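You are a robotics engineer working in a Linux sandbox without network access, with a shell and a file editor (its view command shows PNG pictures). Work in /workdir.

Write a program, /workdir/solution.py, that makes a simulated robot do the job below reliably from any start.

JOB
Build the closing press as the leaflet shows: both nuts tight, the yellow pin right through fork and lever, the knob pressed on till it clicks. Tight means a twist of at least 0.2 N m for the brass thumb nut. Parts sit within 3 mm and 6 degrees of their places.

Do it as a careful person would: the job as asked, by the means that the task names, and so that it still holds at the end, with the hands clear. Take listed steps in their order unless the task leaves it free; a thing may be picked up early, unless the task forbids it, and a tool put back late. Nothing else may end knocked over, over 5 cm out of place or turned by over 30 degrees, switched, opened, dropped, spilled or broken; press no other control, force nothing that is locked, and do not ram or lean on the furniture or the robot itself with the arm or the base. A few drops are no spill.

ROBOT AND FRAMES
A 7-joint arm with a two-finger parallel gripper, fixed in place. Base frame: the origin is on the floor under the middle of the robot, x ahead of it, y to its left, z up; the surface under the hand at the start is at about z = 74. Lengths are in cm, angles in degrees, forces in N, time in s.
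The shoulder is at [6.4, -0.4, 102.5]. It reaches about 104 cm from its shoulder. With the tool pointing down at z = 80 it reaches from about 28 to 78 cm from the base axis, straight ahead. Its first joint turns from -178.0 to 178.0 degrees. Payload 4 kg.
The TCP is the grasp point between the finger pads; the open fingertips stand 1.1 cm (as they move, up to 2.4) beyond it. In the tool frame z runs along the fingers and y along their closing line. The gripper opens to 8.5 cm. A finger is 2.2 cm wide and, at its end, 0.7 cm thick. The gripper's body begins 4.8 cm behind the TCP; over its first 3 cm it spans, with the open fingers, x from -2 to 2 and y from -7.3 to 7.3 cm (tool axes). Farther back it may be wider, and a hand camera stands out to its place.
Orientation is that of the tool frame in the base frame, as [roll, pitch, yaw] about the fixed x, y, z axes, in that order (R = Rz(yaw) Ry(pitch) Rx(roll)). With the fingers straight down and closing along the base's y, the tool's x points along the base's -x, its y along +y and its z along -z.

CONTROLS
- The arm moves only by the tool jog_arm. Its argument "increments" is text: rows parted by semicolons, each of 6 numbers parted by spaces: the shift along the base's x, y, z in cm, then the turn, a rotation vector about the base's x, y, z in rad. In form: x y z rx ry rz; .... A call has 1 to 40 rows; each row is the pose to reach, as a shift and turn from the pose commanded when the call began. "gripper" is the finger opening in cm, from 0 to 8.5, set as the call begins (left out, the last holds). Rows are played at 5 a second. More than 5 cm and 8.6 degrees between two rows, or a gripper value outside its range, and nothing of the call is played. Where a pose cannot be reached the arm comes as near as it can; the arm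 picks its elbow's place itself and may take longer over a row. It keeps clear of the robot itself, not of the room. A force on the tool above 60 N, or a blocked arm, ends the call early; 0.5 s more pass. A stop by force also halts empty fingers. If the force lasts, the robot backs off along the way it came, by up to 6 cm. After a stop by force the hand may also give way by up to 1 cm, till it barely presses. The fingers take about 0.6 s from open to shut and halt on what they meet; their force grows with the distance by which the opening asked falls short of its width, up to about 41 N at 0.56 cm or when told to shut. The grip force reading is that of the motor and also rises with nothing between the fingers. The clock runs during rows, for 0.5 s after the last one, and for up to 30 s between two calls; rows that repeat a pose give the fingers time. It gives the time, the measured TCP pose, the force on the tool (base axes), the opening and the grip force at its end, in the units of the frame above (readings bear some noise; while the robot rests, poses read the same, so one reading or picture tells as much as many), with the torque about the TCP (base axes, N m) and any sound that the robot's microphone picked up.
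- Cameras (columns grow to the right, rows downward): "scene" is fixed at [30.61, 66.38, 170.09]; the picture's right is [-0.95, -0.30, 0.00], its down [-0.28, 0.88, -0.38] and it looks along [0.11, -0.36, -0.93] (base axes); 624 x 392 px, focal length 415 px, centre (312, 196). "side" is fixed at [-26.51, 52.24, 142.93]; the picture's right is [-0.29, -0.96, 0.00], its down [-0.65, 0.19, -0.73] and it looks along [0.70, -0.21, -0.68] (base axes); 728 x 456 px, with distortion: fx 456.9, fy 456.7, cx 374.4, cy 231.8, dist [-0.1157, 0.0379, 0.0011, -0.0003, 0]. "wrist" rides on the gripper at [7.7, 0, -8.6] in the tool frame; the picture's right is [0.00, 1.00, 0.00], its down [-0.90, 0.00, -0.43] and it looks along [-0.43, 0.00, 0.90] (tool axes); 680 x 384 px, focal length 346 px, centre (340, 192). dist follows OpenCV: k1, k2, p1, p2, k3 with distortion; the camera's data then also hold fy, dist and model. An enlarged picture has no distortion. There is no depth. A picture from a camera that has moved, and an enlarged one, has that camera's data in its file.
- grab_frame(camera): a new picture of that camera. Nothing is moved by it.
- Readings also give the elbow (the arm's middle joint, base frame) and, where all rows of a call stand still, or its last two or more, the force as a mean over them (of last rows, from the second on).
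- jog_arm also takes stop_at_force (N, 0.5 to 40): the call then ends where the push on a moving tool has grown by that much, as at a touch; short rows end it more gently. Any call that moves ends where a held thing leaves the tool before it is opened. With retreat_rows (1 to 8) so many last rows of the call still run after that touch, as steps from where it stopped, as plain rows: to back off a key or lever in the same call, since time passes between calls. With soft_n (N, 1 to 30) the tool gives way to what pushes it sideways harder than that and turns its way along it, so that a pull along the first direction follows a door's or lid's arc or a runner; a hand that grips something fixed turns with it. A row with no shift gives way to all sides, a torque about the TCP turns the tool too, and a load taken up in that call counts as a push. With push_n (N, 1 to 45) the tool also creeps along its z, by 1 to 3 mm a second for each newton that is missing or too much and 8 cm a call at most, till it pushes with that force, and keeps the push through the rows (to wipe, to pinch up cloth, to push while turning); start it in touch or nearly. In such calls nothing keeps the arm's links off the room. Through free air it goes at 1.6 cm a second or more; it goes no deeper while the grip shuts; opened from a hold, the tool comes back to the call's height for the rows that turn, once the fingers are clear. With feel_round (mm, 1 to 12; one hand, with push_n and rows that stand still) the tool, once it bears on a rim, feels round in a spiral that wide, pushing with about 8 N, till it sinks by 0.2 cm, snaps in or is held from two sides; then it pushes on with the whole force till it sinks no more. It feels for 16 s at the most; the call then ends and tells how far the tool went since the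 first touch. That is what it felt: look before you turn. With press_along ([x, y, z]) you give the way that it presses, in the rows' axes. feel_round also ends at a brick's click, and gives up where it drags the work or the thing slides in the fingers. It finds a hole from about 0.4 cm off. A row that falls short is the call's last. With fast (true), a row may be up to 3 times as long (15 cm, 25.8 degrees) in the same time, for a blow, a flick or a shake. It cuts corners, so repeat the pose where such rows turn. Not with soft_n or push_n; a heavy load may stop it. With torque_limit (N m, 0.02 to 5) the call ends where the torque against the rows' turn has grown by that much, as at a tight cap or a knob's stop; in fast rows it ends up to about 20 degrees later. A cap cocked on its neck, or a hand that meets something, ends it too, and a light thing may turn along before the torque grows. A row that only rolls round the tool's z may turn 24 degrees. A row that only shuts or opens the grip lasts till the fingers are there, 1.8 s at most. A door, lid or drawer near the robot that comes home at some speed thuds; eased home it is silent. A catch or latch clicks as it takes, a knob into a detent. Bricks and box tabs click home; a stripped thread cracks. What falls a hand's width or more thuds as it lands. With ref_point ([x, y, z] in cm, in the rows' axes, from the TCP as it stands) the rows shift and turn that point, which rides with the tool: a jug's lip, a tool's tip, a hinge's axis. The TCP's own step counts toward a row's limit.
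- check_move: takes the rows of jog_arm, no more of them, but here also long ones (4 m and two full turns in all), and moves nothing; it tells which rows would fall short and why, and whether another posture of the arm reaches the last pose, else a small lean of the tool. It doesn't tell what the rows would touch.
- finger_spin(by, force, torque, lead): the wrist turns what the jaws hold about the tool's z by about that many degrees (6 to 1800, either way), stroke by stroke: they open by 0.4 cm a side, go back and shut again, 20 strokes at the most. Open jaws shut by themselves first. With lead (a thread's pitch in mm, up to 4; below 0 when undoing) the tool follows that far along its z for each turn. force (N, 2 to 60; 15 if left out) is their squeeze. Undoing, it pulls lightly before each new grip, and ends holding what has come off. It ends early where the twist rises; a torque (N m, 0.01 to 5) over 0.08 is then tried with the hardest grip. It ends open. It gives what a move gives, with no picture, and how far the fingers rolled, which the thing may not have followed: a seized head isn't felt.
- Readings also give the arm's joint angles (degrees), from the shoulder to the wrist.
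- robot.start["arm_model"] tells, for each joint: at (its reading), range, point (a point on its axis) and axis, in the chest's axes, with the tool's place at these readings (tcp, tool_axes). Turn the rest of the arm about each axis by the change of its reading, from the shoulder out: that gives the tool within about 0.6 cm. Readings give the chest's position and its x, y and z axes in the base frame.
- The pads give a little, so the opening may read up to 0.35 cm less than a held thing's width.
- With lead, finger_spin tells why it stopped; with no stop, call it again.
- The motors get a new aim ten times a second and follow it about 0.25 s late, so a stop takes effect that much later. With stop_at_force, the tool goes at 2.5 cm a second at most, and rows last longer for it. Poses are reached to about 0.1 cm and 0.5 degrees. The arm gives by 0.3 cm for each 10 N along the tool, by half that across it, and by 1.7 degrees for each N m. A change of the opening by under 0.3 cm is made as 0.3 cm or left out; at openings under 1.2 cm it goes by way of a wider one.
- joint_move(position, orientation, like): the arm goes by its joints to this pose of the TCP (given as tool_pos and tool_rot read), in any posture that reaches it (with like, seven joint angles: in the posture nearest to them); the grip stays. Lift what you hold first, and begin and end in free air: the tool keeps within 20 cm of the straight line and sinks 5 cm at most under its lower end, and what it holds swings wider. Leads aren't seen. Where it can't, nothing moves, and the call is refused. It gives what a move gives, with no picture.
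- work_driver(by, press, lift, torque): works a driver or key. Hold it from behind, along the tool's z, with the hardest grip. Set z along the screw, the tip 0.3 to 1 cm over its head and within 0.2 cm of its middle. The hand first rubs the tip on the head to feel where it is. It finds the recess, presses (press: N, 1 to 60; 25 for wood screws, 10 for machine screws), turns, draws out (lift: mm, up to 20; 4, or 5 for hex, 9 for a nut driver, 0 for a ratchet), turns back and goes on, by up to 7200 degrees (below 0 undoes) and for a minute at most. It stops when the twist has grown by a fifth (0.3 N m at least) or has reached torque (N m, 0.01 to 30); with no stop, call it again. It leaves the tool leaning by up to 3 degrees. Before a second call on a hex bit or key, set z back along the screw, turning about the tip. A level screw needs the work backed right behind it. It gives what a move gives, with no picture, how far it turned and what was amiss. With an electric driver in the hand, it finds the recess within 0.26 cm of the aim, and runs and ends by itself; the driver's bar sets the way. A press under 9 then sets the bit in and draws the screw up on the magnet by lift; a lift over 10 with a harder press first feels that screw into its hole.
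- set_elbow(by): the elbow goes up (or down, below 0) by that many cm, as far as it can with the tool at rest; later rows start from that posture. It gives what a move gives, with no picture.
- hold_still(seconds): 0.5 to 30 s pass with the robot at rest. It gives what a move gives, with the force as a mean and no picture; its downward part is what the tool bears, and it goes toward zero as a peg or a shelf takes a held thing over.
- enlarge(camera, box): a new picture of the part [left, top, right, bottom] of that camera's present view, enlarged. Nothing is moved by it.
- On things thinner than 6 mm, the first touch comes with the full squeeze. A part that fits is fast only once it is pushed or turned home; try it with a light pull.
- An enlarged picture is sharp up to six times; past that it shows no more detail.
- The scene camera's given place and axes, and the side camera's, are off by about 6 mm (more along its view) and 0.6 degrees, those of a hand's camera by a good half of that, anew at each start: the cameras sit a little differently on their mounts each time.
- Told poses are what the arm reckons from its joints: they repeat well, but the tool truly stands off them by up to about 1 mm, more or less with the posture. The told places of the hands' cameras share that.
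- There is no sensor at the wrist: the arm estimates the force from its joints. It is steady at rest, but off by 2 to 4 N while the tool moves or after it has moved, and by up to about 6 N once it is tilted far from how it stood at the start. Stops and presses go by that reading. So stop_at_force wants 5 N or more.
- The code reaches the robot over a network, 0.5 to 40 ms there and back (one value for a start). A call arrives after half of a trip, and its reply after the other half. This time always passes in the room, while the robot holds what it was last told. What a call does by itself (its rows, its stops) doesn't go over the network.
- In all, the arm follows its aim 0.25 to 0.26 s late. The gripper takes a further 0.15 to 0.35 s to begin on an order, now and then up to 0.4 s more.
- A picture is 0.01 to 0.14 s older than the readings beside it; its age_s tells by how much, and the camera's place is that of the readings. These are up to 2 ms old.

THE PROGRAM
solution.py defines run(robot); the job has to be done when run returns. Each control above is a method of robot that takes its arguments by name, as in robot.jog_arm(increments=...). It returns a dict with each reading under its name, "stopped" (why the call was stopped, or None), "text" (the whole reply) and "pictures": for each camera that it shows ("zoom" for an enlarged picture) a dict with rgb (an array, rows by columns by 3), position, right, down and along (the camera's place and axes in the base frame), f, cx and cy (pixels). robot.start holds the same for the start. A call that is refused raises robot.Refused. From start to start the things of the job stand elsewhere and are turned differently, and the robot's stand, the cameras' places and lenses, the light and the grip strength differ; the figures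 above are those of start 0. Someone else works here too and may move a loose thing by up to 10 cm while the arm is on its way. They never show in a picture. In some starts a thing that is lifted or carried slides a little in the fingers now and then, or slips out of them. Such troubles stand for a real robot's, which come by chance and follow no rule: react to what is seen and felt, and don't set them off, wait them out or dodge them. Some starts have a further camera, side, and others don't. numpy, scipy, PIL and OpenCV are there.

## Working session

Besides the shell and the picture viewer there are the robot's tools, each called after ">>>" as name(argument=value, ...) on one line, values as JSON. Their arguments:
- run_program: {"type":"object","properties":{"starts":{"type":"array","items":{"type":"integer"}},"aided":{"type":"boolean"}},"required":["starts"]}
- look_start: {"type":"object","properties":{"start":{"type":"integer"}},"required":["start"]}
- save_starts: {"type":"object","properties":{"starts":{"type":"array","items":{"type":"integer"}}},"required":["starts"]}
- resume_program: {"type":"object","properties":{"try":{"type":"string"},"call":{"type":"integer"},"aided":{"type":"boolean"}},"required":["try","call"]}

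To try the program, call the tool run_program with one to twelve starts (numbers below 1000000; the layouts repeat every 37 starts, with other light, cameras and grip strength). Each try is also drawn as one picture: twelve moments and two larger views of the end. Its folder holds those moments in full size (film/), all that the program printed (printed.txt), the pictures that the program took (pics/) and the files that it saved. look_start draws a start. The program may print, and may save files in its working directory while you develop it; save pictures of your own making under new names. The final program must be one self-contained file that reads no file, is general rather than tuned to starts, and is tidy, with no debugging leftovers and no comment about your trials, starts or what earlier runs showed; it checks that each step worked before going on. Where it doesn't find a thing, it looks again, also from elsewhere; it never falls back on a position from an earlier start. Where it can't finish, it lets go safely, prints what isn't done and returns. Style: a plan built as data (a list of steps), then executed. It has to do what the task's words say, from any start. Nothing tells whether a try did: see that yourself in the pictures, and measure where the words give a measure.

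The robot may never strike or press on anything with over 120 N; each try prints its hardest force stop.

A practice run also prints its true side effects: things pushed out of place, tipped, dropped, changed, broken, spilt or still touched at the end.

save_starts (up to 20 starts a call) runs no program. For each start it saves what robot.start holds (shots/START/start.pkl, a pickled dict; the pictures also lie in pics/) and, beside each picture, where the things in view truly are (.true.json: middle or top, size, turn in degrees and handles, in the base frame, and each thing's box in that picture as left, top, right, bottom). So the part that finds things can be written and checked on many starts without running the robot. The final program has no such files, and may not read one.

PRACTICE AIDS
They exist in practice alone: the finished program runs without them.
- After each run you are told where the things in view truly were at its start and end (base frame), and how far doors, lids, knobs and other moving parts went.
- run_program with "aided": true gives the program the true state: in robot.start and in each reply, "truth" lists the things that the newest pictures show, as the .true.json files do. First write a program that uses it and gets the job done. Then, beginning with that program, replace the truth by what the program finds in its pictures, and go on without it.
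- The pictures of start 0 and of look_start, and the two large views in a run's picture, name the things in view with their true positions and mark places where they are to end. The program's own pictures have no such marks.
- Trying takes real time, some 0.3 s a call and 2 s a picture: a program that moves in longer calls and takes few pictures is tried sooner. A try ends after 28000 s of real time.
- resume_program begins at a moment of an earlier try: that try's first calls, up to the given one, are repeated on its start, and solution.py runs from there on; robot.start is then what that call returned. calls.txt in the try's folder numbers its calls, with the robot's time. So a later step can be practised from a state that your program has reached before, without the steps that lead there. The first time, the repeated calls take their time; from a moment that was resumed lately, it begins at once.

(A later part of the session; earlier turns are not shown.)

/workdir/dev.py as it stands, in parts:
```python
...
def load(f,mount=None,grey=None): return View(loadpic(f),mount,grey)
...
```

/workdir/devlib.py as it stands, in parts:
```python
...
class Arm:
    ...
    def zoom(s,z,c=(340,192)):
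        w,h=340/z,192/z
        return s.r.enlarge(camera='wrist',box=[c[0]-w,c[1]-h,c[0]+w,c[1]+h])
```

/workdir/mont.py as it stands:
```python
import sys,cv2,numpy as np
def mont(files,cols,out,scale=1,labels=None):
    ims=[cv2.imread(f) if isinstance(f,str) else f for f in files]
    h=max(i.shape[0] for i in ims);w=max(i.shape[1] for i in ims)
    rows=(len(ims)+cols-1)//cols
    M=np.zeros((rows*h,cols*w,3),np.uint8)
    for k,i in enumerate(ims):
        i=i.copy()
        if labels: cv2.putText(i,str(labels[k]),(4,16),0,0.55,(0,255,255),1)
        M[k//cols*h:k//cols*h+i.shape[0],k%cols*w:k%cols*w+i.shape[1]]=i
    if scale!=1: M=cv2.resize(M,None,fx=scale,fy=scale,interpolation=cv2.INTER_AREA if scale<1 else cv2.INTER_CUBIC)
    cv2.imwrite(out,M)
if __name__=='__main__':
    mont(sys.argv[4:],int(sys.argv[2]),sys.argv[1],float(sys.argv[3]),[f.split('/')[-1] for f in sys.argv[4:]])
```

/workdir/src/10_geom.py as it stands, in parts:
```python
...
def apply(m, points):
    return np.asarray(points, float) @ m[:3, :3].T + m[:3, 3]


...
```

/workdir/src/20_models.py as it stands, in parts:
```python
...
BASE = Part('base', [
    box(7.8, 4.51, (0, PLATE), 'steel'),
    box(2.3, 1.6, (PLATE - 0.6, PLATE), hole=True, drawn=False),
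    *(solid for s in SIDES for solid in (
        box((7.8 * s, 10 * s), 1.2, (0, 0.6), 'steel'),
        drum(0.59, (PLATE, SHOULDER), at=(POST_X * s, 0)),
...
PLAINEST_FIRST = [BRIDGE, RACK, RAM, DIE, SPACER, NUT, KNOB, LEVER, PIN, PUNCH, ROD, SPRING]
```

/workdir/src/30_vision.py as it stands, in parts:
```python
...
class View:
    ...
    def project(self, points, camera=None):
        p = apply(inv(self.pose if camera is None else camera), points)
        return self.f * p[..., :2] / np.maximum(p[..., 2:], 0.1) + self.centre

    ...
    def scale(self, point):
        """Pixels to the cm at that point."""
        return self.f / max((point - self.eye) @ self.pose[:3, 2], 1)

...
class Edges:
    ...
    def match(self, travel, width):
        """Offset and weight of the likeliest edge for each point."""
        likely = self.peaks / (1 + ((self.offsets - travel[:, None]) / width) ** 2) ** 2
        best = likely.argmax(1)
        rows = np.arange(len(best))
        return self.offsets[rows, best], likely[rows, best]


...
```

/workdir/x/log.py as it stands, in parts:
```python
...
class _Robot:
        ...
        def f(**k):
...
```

>>> run_program(starts=[12,15,19,21,22,25,26,27], aided=true)

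```text
start 12: the program ran to its end; ended at 1230 s after 733 calls; force stops 0; side effects: press nut was dropped, not set down; press ram was dropped, not set down; press die was dropped, not set down; press bridge was dropped, not set down; press lever was dropped, not set down; picture: runs/034_start12/film.png
truly, at the start (base frame, cm): brass die middle [39.4, 30.2, 75.1], turned -13.0 degrees; ram bar middle [28.4, 45.0, 74.7], turned -49.0 degrees; black punch middle [23.2, 31.3, 75.9], turned -137.0 degrees; blue bridge middle [49.0, 18.5, 76.5], turned 106.0 degrees; push rod middle [56.2, 47.8, 75.9], turned 119.0 degrees; steel lever middle [18.0, 43.5, 75.4], turned -161.0 degrees; yellow pivot pin middle [60.1, 41.2, 74.6], turned 86.0 degrees; return spring middle [28.6, 54.4, 76.2], turned 29.0 degrees; red spacer middle [33.5, 20.3, 75.0], turned 114.0 degrees; return spring middle [34.8, 49.0, 76.2], turned -157.0 degrees; red spacer middle [34.1, 62.6, 75.0], turned -157.0 degrees; black ball knob middle [27.2, 35.5, 75.3], turned 51.0 degrees; brass thumb nut middle [21.9, 53.9, 74.7], turned -10.0 degrees; brass thumb nut middle [40.8, 55.9, 74.7], turned -79.0 degrees; red catch cup middle [13.1, 55.5, 76.4], turned -45.0 degrees; grey outlet spout middle [21.0, 63.2, 78.3], turned -45.0 degrees
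truly, at the end (base frame, cm): brass die middle [40.4, 25.2, 75.1], turned -45.0 degrees; ram bar middle [30.4, 44.1, 74.7], turned -14.0 degrees; black punch middle [36.2, 33.6, 75.9], turned 86.0 degrees; blue bridge middle [51.2, 22.2, 76.5], turned 122.0 degrees; push rod middle [52.5, 47.1, 74.6], turned 156.0 degrees; steel lever middle [19.4, 44.0, 75.4], turned -160.0 degrees; yellow pivot pin middle [58.3, 49.7, 74.6], turned -58.0 degrees; return spring middle [33.3, 51.2, 76.2], turned 8.0 degrees; red spacer middle [41.5, 34.1, 75.2], turned -91.0 degrees; return spring middle [34.9, 49.0, 76.2], turned -156.0 degrees; red spacer middle [34.1, 62.6, 75.0], turned -171.0 degrees; black ball knob middle [27.7, 35.5, 75.3], turned 69.0 degrees; brass thumb nut middle [21.9, 53.9, 74.7], turned -10.0 degrees; brass thumb nut middle [27.8, 59.3, 74.7], turned -114.0 degrees; red catch cup middle [13.1, 55.5, 76.4], turned -45.0 degrees; grey outlet spout middle [20.6, 63.2, 78.3], turned -49.0 degrees

start 15: the program ran to its end; ended at 1681 s after 981 calls; force stops 0; side effects: press die was dropped, not set down; press ram was dropped, not set down; press bridge was dropped, not set down; press nut was dropped, not set down; press lever was dropped, not set down; picture: runs/034_start15/film.png
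truly, at the start (base frame, cm): brass die middle [29.0, 34.6, 75.1], turned 119.0 degrees; ram bar middle [19.7, 52.1, 74.7], turned -45.0 degrees; black punch middle [40.3, 51.7, 75.9], turned 10.0 degrees; blue bridge middle [34.7, 21.9, 76.5], turned 158.0 degrees; push rod middle [59.3, 37.6, 75.9], turned 120.0 degrees; steel lever middle [9.3, 46.2, 75.4], turned -73.0 degrees; yellow pivot pin middle [46.8, 48.3, 74.6], turned -18.0 degrees; return spring middle [18.2, 60.5, 76.2], turned -151.0 degrees; red spacer middle [24.0, 39.4, 75.0], turned 142.0 degrees; return spring middle [41.2, 45.7, 76.2], turned -173.0 degrees; red spacer middle [20.4, 25.9, 75.0], turned -97.0 degrees; black ball knob middle [19.0, 42.9, 75.3], turned -128.0 degrees; brass thumb nut middle [27.9, 66.9, 74.7], turned -21.0 degrees; brass thumb nut middle [27.0, 54.5, 74.7], turned 13.0 degrees; red catch cup middle [2.5, 59.0, 76.4], turned -45.0 degrees; grey outlet spout middle [10.4, 66.7, 78.3], turned -45.0 degrees
truly, at the end (base frame, cm): brass die middle [21.6, 34.3, 75.5], turned 76.0 degrees; ram bar middle [22.6, 51.5, 75.0], turned -33.0 degrees; black punch middle [0.0, 50.5, 75.9], turned -154.0 degrees; blue bridge middle [35.6, 23.4, 76.5], turned 159.0 degrees; push rod middle [12.0, 39.0, 75.9], turned -94.0 degrees; steel lever middle [17.3, 52.2, 75.4], turned -50.0 degrees; yellow pivot pin middle [61.1, 42.3, 74.6], turned -71.0 degrees; return spring middle [19.4, 58.8, 74.8], turned -77.0 degrees; red spacer middle [26.3, 42.1, 75.0], turned 157.0 degrees; return spring middle [42.2, 47.5, 74.8], turned 171.0 degrees; red spacer middle [20.4, 25.9, 75.0], turned -97.0 degrees; black ball knob middle [-10.5, 16.1, 5.9], turned 27.0 degrees; brass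 thumb nut middle [6.7, 59.1, 74.7], turned -111.0 degrees; brass thumb nut middle [27.0, 54.5, 74.7], turned 13.0 degrees; pin rack middle [50.6, 32.8, 75.1], turned -44.0 degrees

start 19: the program ran to its end; ended at 1205 s after 610 calls; force stops 0; side effects: press die was dropped, not set down; press nut was dropped, not set down; press lever was dropped, not set down; press bridge was dropped, not set down; press ram was dropped, not set down; picture: runs/034_start19/film.png
truly, at the start (base frame, cm): brass die middle [22.5, 22.9, 75.1], turned -42.0 degrees; ram bar middle [18.1, 47.4, 74.7], turned -46.0 degrees; black punch middle [40.4, 47.3, 75.9], turned -87.0 degrees; blue bridge middle [38.7, 16.3, 76.5], turned -126.0 degrees; push rod middle [46.3, 47.1, 75.9], turned -29.0 degrees; steel lever middle [13.0, 40.2, 75.4], turned 93.0 degrees; yellow pivot pin middle [56.7, 21.7, 74.6], turned 98.0 degrees; return spring middle [45.0, 42.2, 76.2], turned 15.0 degrees; red spacer middle [38.4, 29.9, 75.0], turned -72.0 degrees; return spring middle [32.3, 31.9, 76.2], turned -125.0 degrees; red spacer middle [30.2, 53.2, 75.0], turned -8.0 degrees; black ball knob middle [24.2, 38.8, 75.3], turned 56.0 degrees; brass thumb nut middle [25.5, 55.8, 74.7], turned 43.0 degrees; brass thumb nut middle [35.1, 56.2, 74.7], turned -34.0 degrees; grey outlet spout middle [13.9, 63.2, 78.3], turned -45.0 degrees; red catch cup middle [6.0, 55.5, 76.4], turned -45.0 degrees
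truly, at the end (base frame, cm): brass die middle [23.9, 25.0, 75.1], turned -68.0 degrees; ram bar middle [21.5, 46.4, 74.7], turned -49.0 degrees; black punch middle [45.1, 38.8, 77.5], turned 145.0 degrees; blue bridge middle [39.9, 23.1, 76.5], turned -125.0 degrees; push rod middle [41.9, 46.4, 74.6], turned -132.0 degrees; steel lever middle [15.3, 39.9, 74.7], turned -11.0 degrees; yellow pivot pin middle [48.1, 24.1, 74.6], turned -165.0 degrees; return spring middle [45.0, 42.2, 76.2], turned 15.0 degrees; red spacer middle [38.3, 29.9, 75.0], turned -72.0 degrees; return spring middle [33.1, 37.6, 74.8], turned -118.0 degrees; red spacer middle [34.9, 50.6, 75.0], turned -176.0 degrees; black ball knob middle [29.2, 38.8, 75.3], turned 13.0 degrees; brass thumb nut middle [25.5, 55.8, 74.7], turned 43.0 degrees; brass thumb nut middle [38.7, 54.4, 74.7], turned -48.0 degrees; pin rack middle [54.1, 29.5, 75.1], turned -45.0 degrees; grey outlet spout middle [13.9, 63.2, 78.3], turned -45.0 degrees

start 21: the program ran to its end; ended at 1981 s after 1097 calls; force stops 0; side effects: press ram on the floor; press bridge was dropped, not set down; press ram was dropped, not set down; press nut was dropped, not set down; press lever was dropped, not set down; press die was dropped, not set down; picture: runs/034_start21/film.png
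truly, at the start (base frame, cm): brass die middle [32.2, 64.4, 75.1], turned 141.0 degrees; ram bar middle [-1.0, 51.5, 74.7], turned -52.0 degrees; black punch middle [46.0, 31.8, 75.9], turned -178.0 degrees; blue bridge middle [33.0, 29.5, 76.5], turned 151.0 degrees; push rod middle [39.2, 51.1, 75.9], turned -157.0 degrees; steel lever middle [14.4, 43.6, 75.4], turned 55.0 degrees; yellow pivot pin middle [52.5, 39.8, 74.6], turned 5.0 degrees; return spring middle [28.4, 41.4, 76.2], turned 127.0 degrees; red spacer middle [15.2, 34.8, 75.0], turned -138.0 degrees; return spring middle [15.1, 58.3, 76.2], turned 124.0 degrees; red spacer middle [31.9, 57.6, 75.0], turned 37.0 degrees; black ball knob middle [19.7, 26.6, 75.3], turned 148.0 degrees; brass thumb nut middle [18.7, 52.3, 74.7], turned -58.0 degrees; brass thumb nut middle [12.1, 61.8, 74.7], turned -40.0 degrees; pin rack middle [43.5, 40.0, 75.1], turned -45.0 degrees
truly, at the end (base frame, cm): brass die middle [8.0, 54.7, 75.1], turned -105.0 degrees; ram bar middle [-48.2, 73.2, 0.7], turned -78.0 degrees; black punch middle [41.2, 38.8, 78.2], turned -170.0 degrees; blue bridge middle [-2.0, 53.7, 76.5], turned -165.0 degrees; push rod middle [16.5, 65.7, 75.9], turned 86.0 degrees; steel lever middle [27.8, 23.6, 75.4], turned -43.0 degrees; yellow pivot pin middle [56.4, 44.5, 74.6], turned 151.0 degrees; return spring middle [30.8, 46.0, 76.4], turned 9.0 degrees; red spacer middle [16.9, 37.5, 75.0], turned -168.0 degrees; return spring middle [13.5, 55.0, 74.8], turned 144.0 degrees; red spacer middle [31.9, 57.6, 75.0], turned 37.0 degrees; black ball knob middle [16.5, 40.4, 75.3], turned 48.0 degrees; brass thumb nut middle [18.7, 52.3, 74.7], turned -56.0 degrees; brass thumb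 nut middle [19.2, 84.6, 74.7], turned -20.0 degrees; pin rack middle [43.7, 40.1, 75.1], turned -45.0 degrees; red catch cup middle [-4.6, 66.1, 76.4], turned -45.0 degrees

start 22: the program ran to its end; ended at 1583 s after 857 calls; force stops 0; side effects: press lever on the floor; press knob on the floor; press nut was dropped, not set down; press lever was dropped, not set down; press ram was dropped, not set down; press bridge was dropped, not set down; picture: runs/034_start22/film.png
truly, at the start (base frame, cm): brass die middle [38.4, 25.4, 75.1], turned -132.0 degrees; ram bar middle [30.1, 47.6, 74.7], turned -47.0 degrees; black punch middle [55.8, 49.9, 75.9], turned 39.0 degrees; blue bridge middle [47.5, 32.3, 76.5], turned 158.0 degrees; push rod middle [48.2, 60.3, 75.9], turned 108.0 degrees; steel lever middle [24.4, 39.5, 75.4], turned -39.0 degrees; yellow pivot pin middle [74.2, 36.3, 74.6], turned 27.0 degrees; return spring middle [49.2, 51.9, 76.2], turned -180.0 degrees; red spacer middle [60.1, 42.1, 75.0], turned 39.0 degrees; return spring middle [40.1, 42.4, 76.2], turned -124.0 degrees; red spacer middle [25.1, 57.4, 75.0], turned 27.0 degrees; black ball knob middle [32.6, 30.1, 75.3], turned 60.0 degrees; brass thumb nut middle [36.8, 50.6, 74.7], turned 166.0 degrees; brass thumb nut middle [33.3, 63.2, 74.7], turned -18.0 degrees; pin rack middle [64.7, 32.9, 75.1], turned -45.0 degrees
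truly, at the end (base frame, cm): brass die middle [52.1, 13.6, 75.1], turned -75.0 degrees; ram bar middle [34.3, 47.1, 74.7], turned -45.0 degrees; black punch middle [51.2, 45.0, 77.5], turned 3.0 degrees; blue bridge middle [47.1, 34.5, 77.3], turned 159.0 degrees; push rod middle [43.8, 53.6, 74.6], turned 70.0 degrees; steel lever middle [8.8, 37.7, 0.7], turned -21.0 degrees; yellow pivot pin middle [80.0, 39.8, 74.6], turned -153.0 degrees; return spring middle [49.2, 51.9, 76.2], turned -180.0 degrees; red spacer middle [53.5, 51.8, 75.2], turned -112.0 degrees; return spring middle [41.7, 43.7, 76.2], turned -158.0 degrees; red spacer middle [25.2, 57.4, 75.0], turned 27.0 degrees; black ball knob middle [44.3, -35.9, 1.3], turned 177.0 degrees; brass thumb nut middle [36.8, 50.6, 74.7], turned 166.0 degrees; brass thumb nut middle [18.4, 48.1, 75.3], turned 73.0 degrees; pin rack middle [64.7, 32.9, 75.1], turned -45.0 degrees; red catch cup middle [16.6, 59.1, 76.4], turned -45.0 degrees

start 25: the program ran to its end; ended at 2257 s after 1221 calls; force stops 0; side effects: press ram was dropped, not set down; press nut was dropped, not set down; press bridge was dropped, not set down; press lever was dropped, not set down; press die was dropped, not set down; picture: runs/034_start25/film.png
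truly, at the start (base frame, cm): brass die middle [53.9, 20.6, 75.1], turned -61.0 degrees; ram bar middle [10.3, 50.7, 74.7], turned -142.0 degrees; black punch middle [29.3, 49.6, 75.9], turned -49.0 degrees; blue bridge middle [38.8, 16.1, 76.5], turned -102.0 degrees; push rod middle [31.1, 30.3, 75.9], turned 2.0 degrees; steel lever middle [20.7, 36.0, 75.4], turned 1.0 degrees; yellow pivot pin middle [63.9, 35.3, 74.6], turned 137.0 degrees; return spring middle [33.7, 61.4, 76.2], turned 40.0 degrees; red spacer middle [8.9, 39.5, 75.0], turned 33.0 degrees; return spring middle [44.6, 49.6, 76.2], turned -156.0 degrees; red spacer middle [48.2, 44.8, 75.0], turned 8.0 degrees; black ball knob middle [25.2, 22.2, 75.3], turned 24.0 degrees; brass thumb nut middle [24.2, 54.8, 74.7], turned 142.0 degrees; brass thumb nut middle [39.7, 53.0, 74.7], turned -108.0 degrees
truly, at the end (base frame, cm): brass die middle [52.6, 16.8, 75.1], turned 105.0 degrees; ram bar middle [17.5, 49.0, 75.5], turned -38.0 degrees; black punch middle [4.2, 46.4, 75.9], turned 98.0 degrees; blue bridge middle [43.1, 19.8, 76.5], turned -89.0 degrees; push rod middle [39.8, 38.7, 75.9], turned 103.0 degrees; steel lever middle [25.7, 37.5, 75.4], turned 9.0 degrees; yellow pivot pin middle [46.2, 43.2, 74.6], turned -95.0 degrees; return spring middle [43.5, 43.3, 75.9], turned 14.0 degrees; red spacer middle [8.9, 39.5, 75.0], turned 33.0 degrees; return spring middle [44.6, 49.6, 76.2], turned -156.0 degrees; red spacer middle [42.9, 45.5, 75.0], turned -21.0 degrees; black ball knob middle [47.6, 2.5, 75.3], turned 85.0 degrees; brass thumb nut middle [24.2, 54.8, 74.7], turned 142.0 degrees; brass thumb nut middle [38.3, 49.5, 74.7], turned -125.0 degrees; red catch cup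 middle [6.0, 55.5, 76.4], turned -45.0 degrees; pin rack middle [54.1, 29.4, 75.1], turned -45.0 degrees

start 26: the program ran to its end; ended at 1000 s after 589 calls; force stops 0; side effects: press knob on the floor; press bridge was dropped, not set down; press ram was dropped, not set down; press die was dropped, not set down; press nut was dropped, not set down; press lever was dropped, not set down; picture: runs/034_start26/film.png
truly, at the start (base frame, cm): brass die middle [34.0, 39.6, 75.1], turned 24.0 degrees; ram bar middle [27.5, 48.8, 74.7], turned -41.0 degrees; black punch middle [48.1, 34.3, 75.9], turned -125.0 degrees; blue bridge middle [44.2, 20.7, 76.5], turned 141.0 degrees; push rod middle [48.0, 56.6, 75.9], turned 29.0 degrees; steel lever middle [16.4, 47.4, 75.4], turned -101.0 degrees; yellow pivot pin middle [73.9, 44.5, 74.6], turned -133.0 degrees; return spring middle [28.8, 67.3, 76.2], turned 107.0 degrees; red spacer middle [32.2, 55.7, 75.0], turned -161.0 degrees; return spring middle [41.3, 36.8, 76.2], turned -45.0 degrees; red spacer middle [43.2, 60.0, 75.0], turned -5.0 degrees; black ball knob middle [33.7, 28.8, 75.3], turned 82.0 degrees; brass thumb nut middle [17.3, 58.3, 74.7], turned -35.0 degrees; brass thumb nut middle [25.8, 58.4, 74.7], turned 56.0 degrees; red catch cup middle [9.5, 66.1, 76.4], turned -45.0 degrees; white thumb nut middle [0.4, 68.2, 74.7], turned -45.0 degrees
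truly, at the end (base frame, cm): brass die middle [37.6, 39.2, 75.1], turned 11.0 degrees; ram bar middle [28.4, 46.9, 74.7], turned -75.0 degrees; black punch middle [8.9, 56.1, 75.9], turned -42.0 degrees; blue bridge middle [46.1, 24.2, 76.5], turned 134.0 degrees; push rod middle [39.8, 51.1, 76.2], turned -114.0 degrees; steel lever middle [17.6, 47.8, 75.4], turned -92.0 degrees; yellow pivot pin middle [66.3, 40.9, 74.6], turned -118.0 degrees; return spring middle [31.3, 45.8, 74.8], turned -161.0 degrees; red spacer middle [34.0, 55.7, 75.0], turned -175.0 degrees; return spring middle [41.3, 36.8, 76.2], turned -44.0 degrees; red spacer middle [43.2, 60.0, 75.0], turned -5.0 degrees; black ball knob middle [84.6, 23.2, 1.3], turned 102.0 degrees; brass thumb nut middle [17.3, 58.3, 74.7], turned -35.0 degrees; brass thumb nut middle [27.5, 58.3, 74.7], turned 55.0 degrees; grey outlet spout middle [17.5, 73.8, 78.3], turned -45.0 degrees; red catch cup middle [9.5, 66.1, 76.4], turned -45.0 degrees

start 27: the program ran to its end; ended at 1909 s after 1079 calls; force stops 0; side effects: press lever was dropped, not set down; press nut was dropped, not set down; press die was dropped, not set down; press bridge was dropped, not set down; press ram was dropped, not set down; picture: runs/034_start27/film.png
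truly, at the start (base frame, cm): brass die middle [29.1, 26.3, 75.1], turned -112.0 degrees; ram bar middle [41.2, 36.3, 74.7], turned -90.0 degrees; black punch middle [41.4, -6.9, 75.9], turned 146.0 degrees; blue bridge middle [37.5, 7.9, 76.5], turned 13.0 degrees; push rod middle [45.0, -0.1, 75.9], turned 90.0 degrees; steel lever middle [31.1, 34.0, 75.4], turned -112.0 degrees; yellow pivot pin middle [59.7, 3.5, 74.6], turned -180.0 degrees; return spring middle [51.0, 3.4, 76.2], turned -114.0 degrees; red spacer middle [47.4, 28.2, 75.0], turned 6.0 degrees; return spring middle [60.0, 20.1, 76.2], turned 57.0 degrees; red spacer middle [36.5, 27.1, 75.0], turned 72.0 degrees; black ball knob middle [36.2, 19.4, 75.3], turned 52.0 degrees; brass thumb nut middle [57.3, 40.4, 74.7], turned 31.0 degrees; brass thumb nut middle [42.9, 18.5, 74.7], turned 177.0 degrees; pin rack middle [54.0, -2.5, 75.1], turned -90.0 degrees
truly, at the end (base frame, cm): brass die middle [55.7, 31.8, 75.1], turned 120.0 degrees; ram bar middle [33.7, 41.4, 74.7], turned -118.0 degrees; black punch middle [44.2, -5.5, 74.8], turned -175.0 degrees; blue bridge middle [38.2, 8.8, 76.5], turned -5.0 degrees; push rod middle [48.5, 4.2, 74.6], turned 115.0 degrees; steel lever middle [39.8, 39.6, 74.7], turned -78.0 degrees; yellow pivot pin middle [45.9, 4.7, 74.6], turned 50.0 degrees; return spring middle [51.0, 3.3, 76.2], turned -113.0 degrees; red spacer middle [48.0, 27.3, 75.0], turned -17.0 degrees; return spring middle [66.6, 8.5, 74.8], turned -158.0 degrees; red spacer middle [44.6, 26.6, 75.0], turned 143.0 degrees; black ball knob middle [36.3, 19.2, 75.3], turned 40.0 degrees; brass thumb nut middle [78.2, 45.3, 74.7], turned 41.0 degrees; brass thumb nut middle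 [42.9, 18.6, 74.7], turned 177.0 degrees; pin rack middle [54.0, -2.5, 75.1], turned -90.0 degrees; red catch cup middle [38.5, 50.0, 76.4], turned -90.0 degrees
```

```bash
cd /workdir; cat > dr.sh <<'E'
#!/bin/bash
# dr.sh RUN: results of the drop test
for d in runs/$1*; do echo "== $(basename $d)"; grep "^RESULT" $d/log.txt | sed 's/^RESULT //; s/ tilt mine.true//; s/ inhand.*//; s/ held//' | tr '\n' ';'; echo; done
E
chmod +x dr.sh; ./dr.sh 034; for s in 12 15 19 21 22 25 26 27; do grep "^EXAM\|^DROPPED" runs/034_start$s/log.txt | grep -A1 "^DROPPED" | grep "^EXAM" | sed "s/^EXAM/$s/; s/asked//; s/  */ /g; s/, /,/g"; done | sort -k2,2 -s | cut -c1-150
```

```text
== 034_start12
die 1 59 1 0;spring 1 16 0 0;ram bar 1 15 0 0;punch 1 61 1 0;spacer 1 43 0 0;bridge 1 16 0 0;push rod 1 FAILED 122;lever 1 16 0 0;pin 1 54 83 168;knob 1 15 0 0;
== 034_start15
die 1 51 81 94;spring 1 24 0 1;ram bar 1 30 2 2;punch 1 242 0 1;spacer 1 15 0 0;bridge 1 16 0 0;thumb nut 1 24 0 180;push rod 1 95 1 179;lever 1 39 88 80;pin 1 47 83 66;knob 1 FAILED 80;
== 034_start19
die 1 15 0 0;spring 1 21 0 0;ram bar 1 15 0 0;punch 1 FAILED 80;spacer 1 15 0 180;bridge 1 17 0 0;thumb nut 1 15 0 0;push rod 1 FAILED 42;pin 1 15 83 122;knob 1 28 0 76;
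== 034_start21
die 1 185 1 0;spring 1 15 3 0;ram bar 1 FAILED 186;punch 1 FAILED 67;spacer 1 15 0 0;bridge 1 59 3 3;thumb nut 1 22 1 1;push rod 1 103 0 180;lever 1 60 0 0;pin 1 67 82 11;knob 1 17 0 112;
== 034_start22
die 1 72 1 1;spring 1 15 0 1;ram bar 1 16 1 0;punch 1 FAILED 81;spacer 1 21 0 0;bridge 1 16 15 15;thumb nut 1 60 88 88;push rod 1 FAILED 43;pin 1 15 83 169;knob 1 FAILED 201;
== 034_start25
die 1 FAILED 227;spring 1 25 0 0;ram bar 1 15 83 82;punch 1 62 1 1;spacer 1 16 0 0;bridge 1 16 0 0;thumb nut 1 15 0 1;push rod 1 FAILED 42;lever 1 15 0 0;pin 1 FAILED 42;knob 1 FAILED 278;
== 034_start26
die 1 15 1 0;spring 1 22 0 0;ram bar 1 15 0 180;punch 1 59 1 1;spacer 1 16 1 1;bridge 1 16 2 2;thumb nut 1 15 0 1;push rod 1 FAILED 43;lever 1 16 0 0;pin 1 15 83 14;knob 1 FAILED 54;
== 034_start27
die 1 159 0 2;spring 1 21 0 1;ram bar 1 61 0 0;punch 1 49 80 80;spacer 1 15 0 0;bridge 1 16 0 0;thumb nut 1 24 1 1;push rod 1 FAILED 44;pin 1 FAILED 42;knob 1 15 0 0;
12 bridge pics 139 [13.9 -8.5 2.5] found ([16.1,-9.0,2.5],0) truth [([16.1,-9.0,2.5],0)]
15 bridge pics 203 [ 12. -11.4 2.5] found ([14.1,-14.3,2.5],0) truth [([14.2,-14.3,2.5],0)]
19 bridge pics 125 [10.2 -7.4 2.5] found ([12.4,-11.4,2.5],0) truth [([12.4,-11.3,2.5],0)]
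21 bridge pics 268 [14.7 -6.3 2.5] found ([13.7,-8.1,2.5],0) truth [([13.8,-8.1,2.5],0)]
22 bridge pics 146 [ 3.6 -4.4 2.5] found ([4.4,-8.2,3.4],12) truth [([4.5,-8.3,3.4],12)]
25 bridge pics 241 [ 13.2 -11.8 2.5] found ([16.9,-11.6,2.5],0) truth [([16.9,-11.6,2.5],0)]
26 bridge pics 114 [ 18.8 -13.2 2.5] found ([20.9,-16.2,2.4],0) truth [([21.0,-16.2,2.5],0)]
27 bridge pics 187 [ 5.3 -12.7 2.5] found ([6.7,-12.8,2.5],0) truth [([6.7,-12.8,2.5],0)]
12 die pics 27 [ 0.7 -5.4 1.1] found ([0.5,-7.8,1.0],0) truth [([0.5,-7.8,1.1],0)]
15 die pics 27 [ 0.3 -3.8 1.1] found ([-3.5,-16.6,1.5],90) truth [([-3.4,-16.6,1.5],90)]
19 die pics 27 [ -0.1 -20. 1.1] found ([-0.2,-21.5,1.0],0) truth [([-0.3,-21.5,1.1],0)]
21 die pics 27 [-3.6 5.8 1.1] found ([-14.0,8.4,2.1],90) truth [([-14.0,8.4,2.2],90)]
22 die pics 27 [ 3.7 -13.9 1.1] found ([4.5,-15.7,1.0],0) truth [([4.5,-15.7,1.2],0)]
25 die pics 27 [19.1 -2.2 1.1] found ([25.9,-6.9,1.0],180) truth [([25.8,-6.9,1.1],180)]
26 die pics 28 [ 1. -8.4 1.1] found ([4.4,-11.8,1.0],0) truth [([4.4,-11.6,1.1],0)]
27 die pics 27 [ -9.4 -17.4 1.1] found ([-13.6,-10.9,1.8],156) truth [([-13.5,-10.9,1.9],156)]
12 knob pics 263 [ -8.6 -15. 1.1] found ([-10.0,-16.2,1.0],0) truth [([-9.9,-16.2,1.3],0)]
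15 knob pics 326 [ -7.3 -10.4 1.1] found None truth [([-13.4,-52.0,-68.1],160)]
19 knob pics 211 [ -9. -10.9 1.1] found ([-6.6,-6.3,1.1],0) truth [([-6.6,-6.3,1.3],77)]
21 knob pics 428 [ 6.2 -15.8 1.1] found ([-1.7,-15.6,1.0],0) truth [([-1.5,-15.4,1.3],111)]
22 knob pics 242 [ 0. -20.8 1.1] found ([9.2,-28.7,1.1],0) truth [([52.4,-60.0,-72.6],137)]
25 knob pics 346 [ 2.2 -19.5 1.1] found ([13.0,-28.7,1.1],0) truth [([32.4,-20.6,1.3],137)]
26 knob pics 190 [ 8.6 -21. 1.1] found None truth [([48.9,10.4,-72.7],114)]
27 knob pics 377 [ -3.2 -13.6 1.1] found ([-3.7,-14.6,1.0],0) truth [([-3.6,-14.6,1.3],0)]
12 lever pics 221 [-16.8 -18.5 1.3] found ([-21.7,-16.3,1.3],0) truth [([-21.7,-16.3,1.4],0)]
15 lever pics 278 [-11.6 -15.6 1.3] found ([-14.2,-13.0,0.6],90) truth [([-14.2,-13.0,0.7],90)]
19 lever pics 175 [-12.3 -16.2 1.3] found ([-17.2,-12.0,1.3],88) truth [([-17.2,-11.9,1.4],90)]
21 lever pics 364 [ 0.5 -13. 1.3] found ([5.1,-9.1,1.4],86) truth [([5.2,-9.2,1.5],88)]
22 lever pics 214 [-10.5 -22.4 1.3] found ([-3.4,-19.3,0.4],90) truth [([-3.4,-19.4,0.8],90)]
25 lever pics 309 [ -1.9 -12.2 1.3] found ([-7.7,-11.3,1.3],0) truth [([-7.7,-11.3,1.4],0)]
26 lever pics 164 [-11.6 -22.9 1.3] found ([-15.8,-19.7,1.3],0) truth [([-15.7,-19.7,1.4],0)]
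27 lever pics 241 [ -9.8 -14.6 1.3] found ([-16.9,-16.9,0.6],90) truth [([-16.9,-16.9,0.7],90)]
12 pin pics 234 [7.8 8.5 0.6] found ([-3.8,17.9,0.6],83) truth [([-3.8,17.8,0.6],158)]
15 pin pics 298 [2.6 7. 0.6] found None truth [([19.0,17.2,0.6],69)]
19 pin pics 198 [19. 2.4 0.6] found ([17.6,-5.0,0.5],83) truth [([17.6,-4.8,0.6],123)]
21 pin pics 395 [17.3 7.6 0.6] found ([24.4,21.5,0.6],83) truth [([24.5,21.5,0.6],172)]
22 pin pics 229 [21. 8.5 0.6] found ([23.9,18.8,0.5],83) truth [([23.9,18.6,0.7],167)]
25 pin pics 322 [15.6 10.5 0.6] found ([2.6,7.2,0.5],83) truth [([2.6,7.2,0.6],55)]
26 pin pics 177 [25.1 14.3 0.6] found ([23.4,9.6,0.5],83) truth [([23.4,9.6,0.6],16)]
27 pin pics 353 [5.6 7. 0.6] found ([10.8,-5.2,0.5],83) truth [([10.8,-5.0,0.6],117)]
12 punch pics 84 [ -8.7 -17.5 1.9] found ([-6.9,-17.8,0.8],80) truth [([-6.9,-17.8,0.8],80)]
15 punch pics 90 [ 0.6 -1.1 1.9] found ([11.8,4.0,0.7],80) truth [([11.9,4.0,0.8],80)]
19 punch pics 69 [-2.3 4.2 1.9] found ([-9.5,-10.8,1.5],5) truth [([4.9,3.4,3.5],180)]
21 punch pics 216 [14.3 0.8 1.9] found None truth [([17.2,0.4,4.2],0)]
22 punch pics 88 [ 0.3 -1.2 1.9] found None truth [([-0.0,2.0,3.6],0)]
25 punch pics 197 [-7.5 0.7 1.9] found ([-13.9,-2.4,0.7],80) truth [([-13.8,-2.3,0.8],80)]
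26 punch pics 70 [ 6. -2.8 1.9] found ([11.3,-0.9,0.7],80) truth [([11.4,-0.9,0.8],80)]
27 punch pics 145 [18.3 -6.3 1.9] found ([21.1,-6.7,0.6],80) truth [([21.0,-6.6,0.8],80)]
12 push rod pics 163 [-0. 3.2 2. ] found None truth [([-0.7,9.4,0.6],90)]
15 push rod pics 233 [13.9 9.9 2. ] found ([2.4,5.2,1.9],0) truth [([15.8,13.4,0.6],90)]
19 push rod pics 151 [-0.2 4.7 2. ] found ([2.5,5.3,2.2],8) truth [([-2.7,6.5,0.6],90)]
21 push rod pics 315 [4.6 5.3 2. ] found ([3.4,10.2,0.6],90) truth [([3.6,10.1,0.6],90)]
22 push rod pics 190 [-4.7 2.4 2. ] found ([-5.9,-6.1,1.9],0) truth [([-11.3,2.8,0.7],90)]
25 push rod pics 285 [-1. -2.2 2. ] found ([-3.1,10.5,2.0],6) truth [([1.3,-0.5,1.9],74)]
26 push rod pics 140 [-0.5 -3.9 2. ] found ([8.5,-10.6,2.0],0) truth [([-2.5,-1.7,2.2],90)]
27 push rod pics 217 [ 7.7 -2.6 2. ] found ([12.3,-0.3,1.9],0) truth [([11.6,-2.3,0.6],90)]
12 ram bar pics 71 [-12.2 -5.8 0.7] found ([-14.1,-8.3,0.8],0) truth [([-14.1,-8.3,0.7],0)]
15 ram bar pics 73 [-14.8 -5. 0.7] found ([-14.9,-3.9,0.7],0) truth [([-14.9,-3.8,1.1],17)]
19 ram bar pics 56 [-15.7 -7.2 0.7] found ([-17.1,-8.1,0.7],0) truth [([-17.2,-8.1,0.7],0)]
21 ram bar pics 123 [-17.5 -15.2 0.7] found None truth [([-70.4,-38.2,-73.3],180)]
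22 ram bar pics 75 [-12.1 -7.4 0.7] found ([-13.7,-8.5,0.7],0) truth [([-13.5,-8.6,0.8],0)]
25 ram bar pics 184 [-21.2 -8.8 0.7] found ([-21.8,-9.0,1.5],90) truth [([-21.8,-8.9,1.5],90)]
26 ram bar pics 57 [-6.3 -7.5 0.7] found ([-7.7,-12.8,0.6],0) truth [([-7.6,-12.7,0.7],180)]
27 ram bar pics 114 [-16.3 -6.9 0.7] found ([-18.1,-8.9,1.4],90) truth [([-18.1,-8.9,1.5],90)]
12 spacer pics 115 [ 3.2 -17.2 1. ] found ([-0.3,-6.4,1.3],90) truth [([-0.3,-6.5,1.2],90),([-24.6,7.3,1.0],0)]
15 spacer pics 190 [-5.6 -7. 1. ] found ([-5.7,-7.7,1.1],0) truth [([-5.6,-7.6,1.0],0),([1.6,-23.2,1.0],0)]
19 spacer pics 112 [-10.7 1.8 1. ] found ([-10.6,4.4,1.1],0) truth [([6.5,-7.6,1.0],0),([-10.6,4.5,1.0],180)]
21 spacer pics 255 [ -0.5 -15.4 1. ] found ([0.2,-16.6,1.1],0) truth [([0.2,-16.5,1.0],0),([-2.6,7.3,1.0],0)]
22 spacer pics 130 [2.8 3.4 1. ] found None truth [([-3.2,8.4,1.3],90),([-27.2,-7.7,1.1],0)]
25 spacer pics 228 [-1.7 5.3 1. ] found ([-1.2,6.3,1.1],0) truth [([-21.1,-21.7,1.0],0),([-1.1,6.3,1.0],0)]
26 spacer pics 101 [-9.6 -2.8 1. ] found ([-9.8,-2.7,1.0],0) truth [([-9.8,-2.6,1.0],0),([-6.4,7.0,1.0],0)]
27 spacer pics 174 [-11.1 -2.6 1. ] found ([-11.7,-3.0,1.1],1) truth [([-11.7,-3.0,1.0],0),([-11.1,-6.4,1.0],0)]
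12 spring pics 58 [-16.2 -1.2 2.2] found ([-17.1,-1.3,2.3],0) truth [([-17.0,-1.3,2.2],0),([-14.5,-1.8,2.2],0)]
15 spring pics 56 [-21.1 0.5 2.2] found ([-20.4,-4.7,0.7],91) truth [([-21.7,-1.5,0.8],90),([2.4,5.5,2.2],0)]
19 spring pics 40 [-2.6 -5.1 2.2] found None truth [([2.4,5.8,2.2],0),([-2.8,-5.9,0.8],90)]
21 spring pics 110 [ 0.4 -3. 2.2] found ([0.8,-3.4,2.3],5) truth [([1.3,-3.3,3.8],0),([-15.0,-4.0,2.2],0)]
22 spring pics 62 [-6. -5.6 2.2] found ([-5.8,-5.6,2.3],0) truth [([-6.3,5.4,2.3],0),([-5.7,-5.6,2.3],0)]
25 spring pics 123 [-11.9 5.6 2.2] found ([2.7,7.4,2.2],0) truth [([3.8,6.9,2.2],0),([-3.0,10.6,2.2],0)]
26 spring pics 41 [-10.3 -0.4 2.2] found None truth [([-2.3,-7.8,0.8],90),([8.7,-10.7,2.2],0)]
27 spring pics 98 [-5.4 -2.1 2.2] found None truth [([12.1,0.1,2.2],0),([7.0,15.7,0.8],90)]
12 thumb nut pics 152 [-12.7 4.9 0.8] found ([-26.2,0.7,0.7],0) truth [([-27.1,-7.4,0.7],0),([-26.2,0.7,0.7],0)]
15 thumb nut pics 216 [-19.9 7.4 0.8] found ([-31.2,-9.0,0.9],3) truth [([-31.4,-9.3,0.7],180),([-13.9,1.7,0.7],0)]
19 thumb nut pics 138 [-16.6 8.8 0.8] found ([-10.5,9.8,0.8],0) truth [([-21.0,1.6,0.7],0),([-10.6,9.9,0.7],0)]
21 thumb nut pics 299 [-14.9 -2.2 0.8] found None truth [([-8.2,-5.7,0.7],0),([-30.7,17.5,0.7],0)]
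22 thumb nut pics 159 [-18.1 0.9 0.8] found ([-7.0,11.7,0.8],180) truth [([-14.1,-4.3,0.8],0),([-7.0,11.7,0.8],180)]
25 thumb nut pics 254 [-7.1 4.3 0.8] found ([-7.3,6.1,0.7],0) truth [([-21.1,-0.1,0.7],0),([-7.3,6.0,0.7],0)]
26 thumb nut pics 127 [-15. -4.8 0.8] found ([-16.2,-5.5,0.6],0) truth [([-23.5,-12.6,0.7],0),([-16.2,-5.4,0.7],0)]
27 thumb nut pics 200 [-22.6 5.7 0.8] found ([-14.9,5.2,1.2],91) truth [([-29.8,27.2,0.7],0),([-2.9,-8.1,0.7],0)]
```

```bash
cd /workdir && cat > cyc.sh <<'E'
#!/bin/bash
# cyc.sh RUN PART K [width]: the log of one drop cycle
sed -n "/^CYCLE $2 $3/,/^CYCLE/p" /workdir/runs/$1/log.txt | grep -v "#.* line_up<\|travel<look\|#.* hover<\|grip<take\|fit.* measure\|let_go<" | sed 's/<do_step//g; s/<_fetch//; s/stop_at_force/saf/; s/; the commanded pose is now the measured one//; s/  */ /g; s/, /,/g; s/ q3=.*q7=[-0-9]*//' | cut -c1-${4:-170}
E
chmod +x cyc.sh; ./cyc.sh 034_start22 lever 1 | head -24; echo; ./cyc.sh 034_start19 lever 1 | head -16; echo;  ./cyc.sh 034_start27 lever 1 | head -20; echo; ./cyc.sh 034_start21 "ram bar" 0 | tail -6;  ./cyc.sh 034_start21 "ram bar" 1 | head -8
```

```text
CYCLE lever 1 call 568
EXAM lever pics 214 asked [-10.5 -22.4 1.3] found ([-3.4,-19.3,0.4],90) truth [([-3.4,-19.4,0.8],90)]
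 no grip fetch lever
 no grip shift lever
DRAG lever [-2.83 2.83 0. ]
 fit167 hover lever score 0.86 n212 d[-0.14 0.02 0. ] r[0. 0. 0.1] truth-fit [ 0.07 -0.11 0.34] tilt 90 yaw -131.0
 #578 t1042 drag<shift<fetch {'saf': 7} p[33.64,32.31,77.66] F[-1.2,-1.2,2.0] w0.0 stopped in row 11: touch 
 #579 t1042 drag<shift<fetch p[33.65,32.31,77.64] F[-1.2,-3.3,9.7] w0.0 
 #580 t1046 drag<shift<fetch {'saf': 12} p[30.78,35.15,77.61] F[0.2,-1.9,6.6] w0.0 
EXAM lever pics 218 asked [ -7.4 -19.2 0.4] found ([-7.5,-19.3,0.6],90) truth [([-7.4,-19.3,0.8],90)]
 grip fetch lever cost 159 pick [89. 20. -0.] place [ 88. -70. 3.] r 37.535 10758 cpu 0.109
 fit170 hover lever score 0.80 n543 d[ 0.11 -0. 0. ] r[ 0. 0. -0.1] truth-fit [-0.12 -0.07 0.22] tilt 90 yaw -128.0
 #592 t1070 take<fetch {'saf': 7} p[29.0,29.83,76.64] F[0.2,-0.8,2.9] w1.64 
 #594 t1073 take<fetch p[28.95,29.78,78.05] F[1.5,-1.4,-2.2] w0.76 
 fit171 check_hold lever score 0.47 n544 d[ 0.24 -0. 0.01] r[ 1.1 -0. -0.6] inhand err [-0.22 -0.14 0.48] at [0.99 5.43 3.18] tilt 90
 fit172 check_hold lever score 0.84 n535 d[0.28 0. 0.04] r[6.3 0.1 2.1] inhand err [ 0. -0.06 -0.05] at [0.99 5.43 3.18] tilt 90
 #596 t1075 <module><_run_code<_run_module_as_main p[29.5,30.22,97.24] F[2.2,-0.1,-0.1] w0.0 stopped in row 5: the held thing left the tool 
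TROUBLE the part slipped out of the fingers
CYCLE pin 0 call 598

CYCLE lever 1 call 462
EXAM lever pics 175 asked [-12.3 -16.2 1.3] found ([-17.2,-12.0,1.3],88) truth [([-17.2,-11.9,1.4],90)]
 no grip fetch lever
 no grip shift lever
DRAG lever [-5.2 -3. 0. ]
 fit145 hover lever score 0.81 n411 d[ 0.05 -0.04 -0. ] r[-0. 0. -0.6] truth-fit [0.01 0.07 0.05] tilt 90 yaw 9.0
 #472 t958 drag<shift<fetch {'saf': 7} p[18.64,43.56,78.38] F[0.3,-0.1,0.3] w0.0 stopped in row 15: touch 
 #473 t959 drag<shift<fetch p[18.64,43.55,78.38] F[-0.4,-2.6,9.4] w0.0 
 #474 t963 drag<shift<fetch {'saf': 12} p[15.38,41.67,78.21] F[-1.1,-0.8,2.4] w0.0 stopped in row 18: touch 
EXAM lever pics 179 asked [-18.1 -15.6 1.3] found ([-17.7,-14.9,1.0],88) truth [([-17.7,-14.8,1.2],85)]
 no grip fetch lever
 no grip shift lever
DRAG lever [-3.46 -2. 0. ]
 fit150 hover lever score 0.72 n516 d[-0.02 -0.04 0. ] r[-0. -0. -0.3] truth-fit [0.08 0.13 0.14] tilt 85 yaw 53.0
 #485 t989 drag<shift<fetch {'saf': 7} p[16.19,41.89,78.21] F[0.5,-0.1,1.8] w0.0 stopped in row 14: touch 
 #486 t990 drag<shift<fetch p[16.16,41.95,78.2] F[0.0,-0.7,7.3] w0.0 

CYCLE lever 1 call 641
EXAM lever pics 241 asked [ -9.8 -14.6 1.3] found ([-16.9,-16.9,0.6],90) truth [([-16.9,-16.9,0.7],90)]
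 grip fetch lever cost 148 pick [-125. -41. 29.] place [ 65. -36. 17.] r 48.865 10501 cpu 0.07
 grip shift lever cost 64 pick [ 55. -16. 11.] place [ 55. -16. 11.] r 48.479 10501 cpu 0.047
STAGE lever [-21.5 -4.25 0. ]
 grip shift lever cost 140 pick [-125. -41. 29.] place [-99. 40. -6.] r 48.865 10501 cpu 0.215
 fit177 hover lever score 0.80 n505 d[-0.06 0.07 0. ] r[-0. 0. 0.] truth-fit [ 0.1 -0.05 0.12] tilt 90 yaw 12.0
 #676 t1098 take<shift<fetch {'saf': 7} p[39.02,36.12,76.38] F[-1.7,2.5,-1.4] w1.63 
 #678 t1100 take<shift<fetch p[39.03,36.11,77.87] F[-1.8,2.1,-4.1] w0.76 
 fit178 check_hold lever score 0.41 n508 d[ 0.04 0.01 -0. ] r[-2.2 0.1 0.7] inhand err [-0.44 -0.17 0.75] at [-0.27 5.49 3.51] tilt 89
 fit179 check_hold lever score 0.64 n495 d[-0.05 -0. 0.14] r[ 3. -1.1 4.5] inhand err [ 0.04 -0.03 0.1 ] at [-0.27 5.49 3.51] tilt 89
 #680 t1104 travel<set_down<shift<fetch p[49.73,39.64,97.55] F[-1.0,0.3,-0.6] w0.0 stopped in row 13: the held thing left the tool 
TROUBLE the part slipped out of the fingers
EXAM lever pics 258 asked [-16.6 -6.9 1.3] found ([-23.2,-2.4,0.7],90) truth [([-23.2,-2.3,0.7],90)]
 no grip fetch lever
 no grip shift lever
DRAG lever [-6. 0. 0.]
 fit184 hover lever score 0.83 n461 d[0.04 0.04 0. ] r[0. 0. 0.2] truth-fit [-0. -0.04 -0.01] tilt 90 yaw -84.0
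 #693 t1132 drag<shift<fetch {'saf': 7} p[48.65,38.72,77.6] F[-3.0,-0.4,1.4] w0.0 stopped in row 12: touch 
 #694 t1133 drag<shift<fetch p[48.67,38.73,77.59] F[-4.2,-1.5,5.5] w0.0 

 #305 t512 <module><_run_code<_run_module_as_main p[1.33,52.0,96.66] F[-1.3,0.9,-1.5] w3.0 
 #307 t513 <module><_run_code<_run_module_as_main p[1.35,52.03,92.62] F[0.1,0.6,-0.4] w3.0 
 #308 t514 <module><_run_code<_run_module_as_main {'gripper': 8.5} p[5.66,52.35,96.69] F[0.0,1.0,0.8] w8.51 {'heard': 'thud,thud'}
DROPPED ram bar [-17.5 -15.2 20.9]
 #309 t515 <module><_run_code p[5.62,52.43,97.69] F[0.3,1.0,0.1] w8.51 
CYCLE ram bar 1 call 309
CYCLE ram bar 1 call 309
EXAM ram bar pics 123 asked [-17.5 -15.2 0.7] found None truth [([-70.4,-38.2,-73.3],180)]
EXAM ram bar pics 138 asked [-1.3 18.8 2. ] found None truth [([-70.4,-38.2,-73.3],180)]
EXAM ram bar pics 141 asked [15.4 17. 1.5] found None truth [([-70.4,-38.2,-73.3],180)]
EXAM ram bar pics 144 asked [-1.3 18.8 2. ] found None truth [([-70.4,-38.2,-73.3],180)]
EXAM ram bar pics 147 asked [15.4 17. 1.5] found None truth [([-70.4,-38.2,-73.3],180)]
EXAM ram bar pics 162 asked [15.6 16.9 1.5] found None truth [([-70.4,-38.2,-73.3],180)]
EXAM ram bar pics 165 asked [ 3.9 18.3 1.5] found ([4.1,19.2,-0.0],4) truth [([-70.4,-38.2,-73.3],180)]
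```

```bash
cd /workdir && cat > dd.py <<'E'
"""helpers for drop-test runs: exams(run) -> list of dict(part, views, truth...)"""
from dev import *
import re, ast
PARTS={p.name:p for p in [BASE]+PLAINEST_FIRST}
_C={}
def info(run):
    if run not in _C:
        D=pickle.load(open(f'/workdir/runs/{run}/fits.pkl','rb'))
        D['files']=sorted(glob.glob(f'/workdir/runs/{run}/pics/*zoom.png'),key=lambda s:int(os.path.basename(s).split('_')[0]))
        D.setdefault('grey',[f['grey'] for f in D['fits'] if f['grey'] is not None][0]); _C[run]=D
    return _C[run]
def view(run,n):
    D=info(run); return load(D['files'][n-1+len(D['files'])-D['pics']],D['mount'],D['grey'])
def exams(run,first_only=True):
    out=[];after=False
    for l in open(f'/workdir/runs/{run}/log.txt'):
        if l.startswith('DROPPED'): after=True
        m=re.match(r'EXAM (.*) pics (\d+) asked \[(.*?)\] found (.*) truth (.*)',l)
        if m and (after or not first_only):
            out.append(dict(run=run,part=m[1],pic=int(m[2]),asked=np.array(m[3].split(),float),found=ast.literal_eval(m[4]),truth=ast.literal_eval(m[5]))); after=False
    return out
def crop(v,p,cm=4,size=200):
    c=v.project(p); r=cm*v.scale(p); k=size/(2*r)
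    M=np.array([[k,0,size/2-k*c[0]],[0,k,size/2-k*c[1]]]); return cv2.warpAffine(v.rgb[:,:,::-1],M,(size,size),flags=cv2.INTER_CUBIC)
def sheet(rows,f='/workdir/v/a.png'):
    w=max(sum(i.shape[1] for i in r) for r in rows)
    cv2.imwrite(f,np.vstack([np.pad(np.hstack(r),((0,0),(0,w-sum(i.shape[1] for i in r)),(0,0))) for r in rows]))
RUNS=lambda p:sorted(os.path.basename(d) for d in glob.glob(f'/workdir/runs/{p}*'))
E
python3 - <<'E'
from dd import *
rows=[]
for part in ('push rod','knob'):
  cells=[]
  for run in RUNS('034'):
    for e in exams(run):
        if e['part']==part and e['truth'][0][0][2]>0:
            p=apply(info(run)['frame'],e['truth'][0][0]); ims=[crop(view(run,e['pic']+k),p,3.2 if part!='knob' else 2.2,150) for k in range(3)]
            cv2.putText(ims[0],f"{run[9:]} t{e['truth'][0][1]}",(2,14),0,0.5,(0,255,255)); cells.append(ims)
  for i in range(0,len(cells),3): rows.append(sum(cells[i:i+3],[]))
sheet(rows)
E
```

```text
(no output)
```

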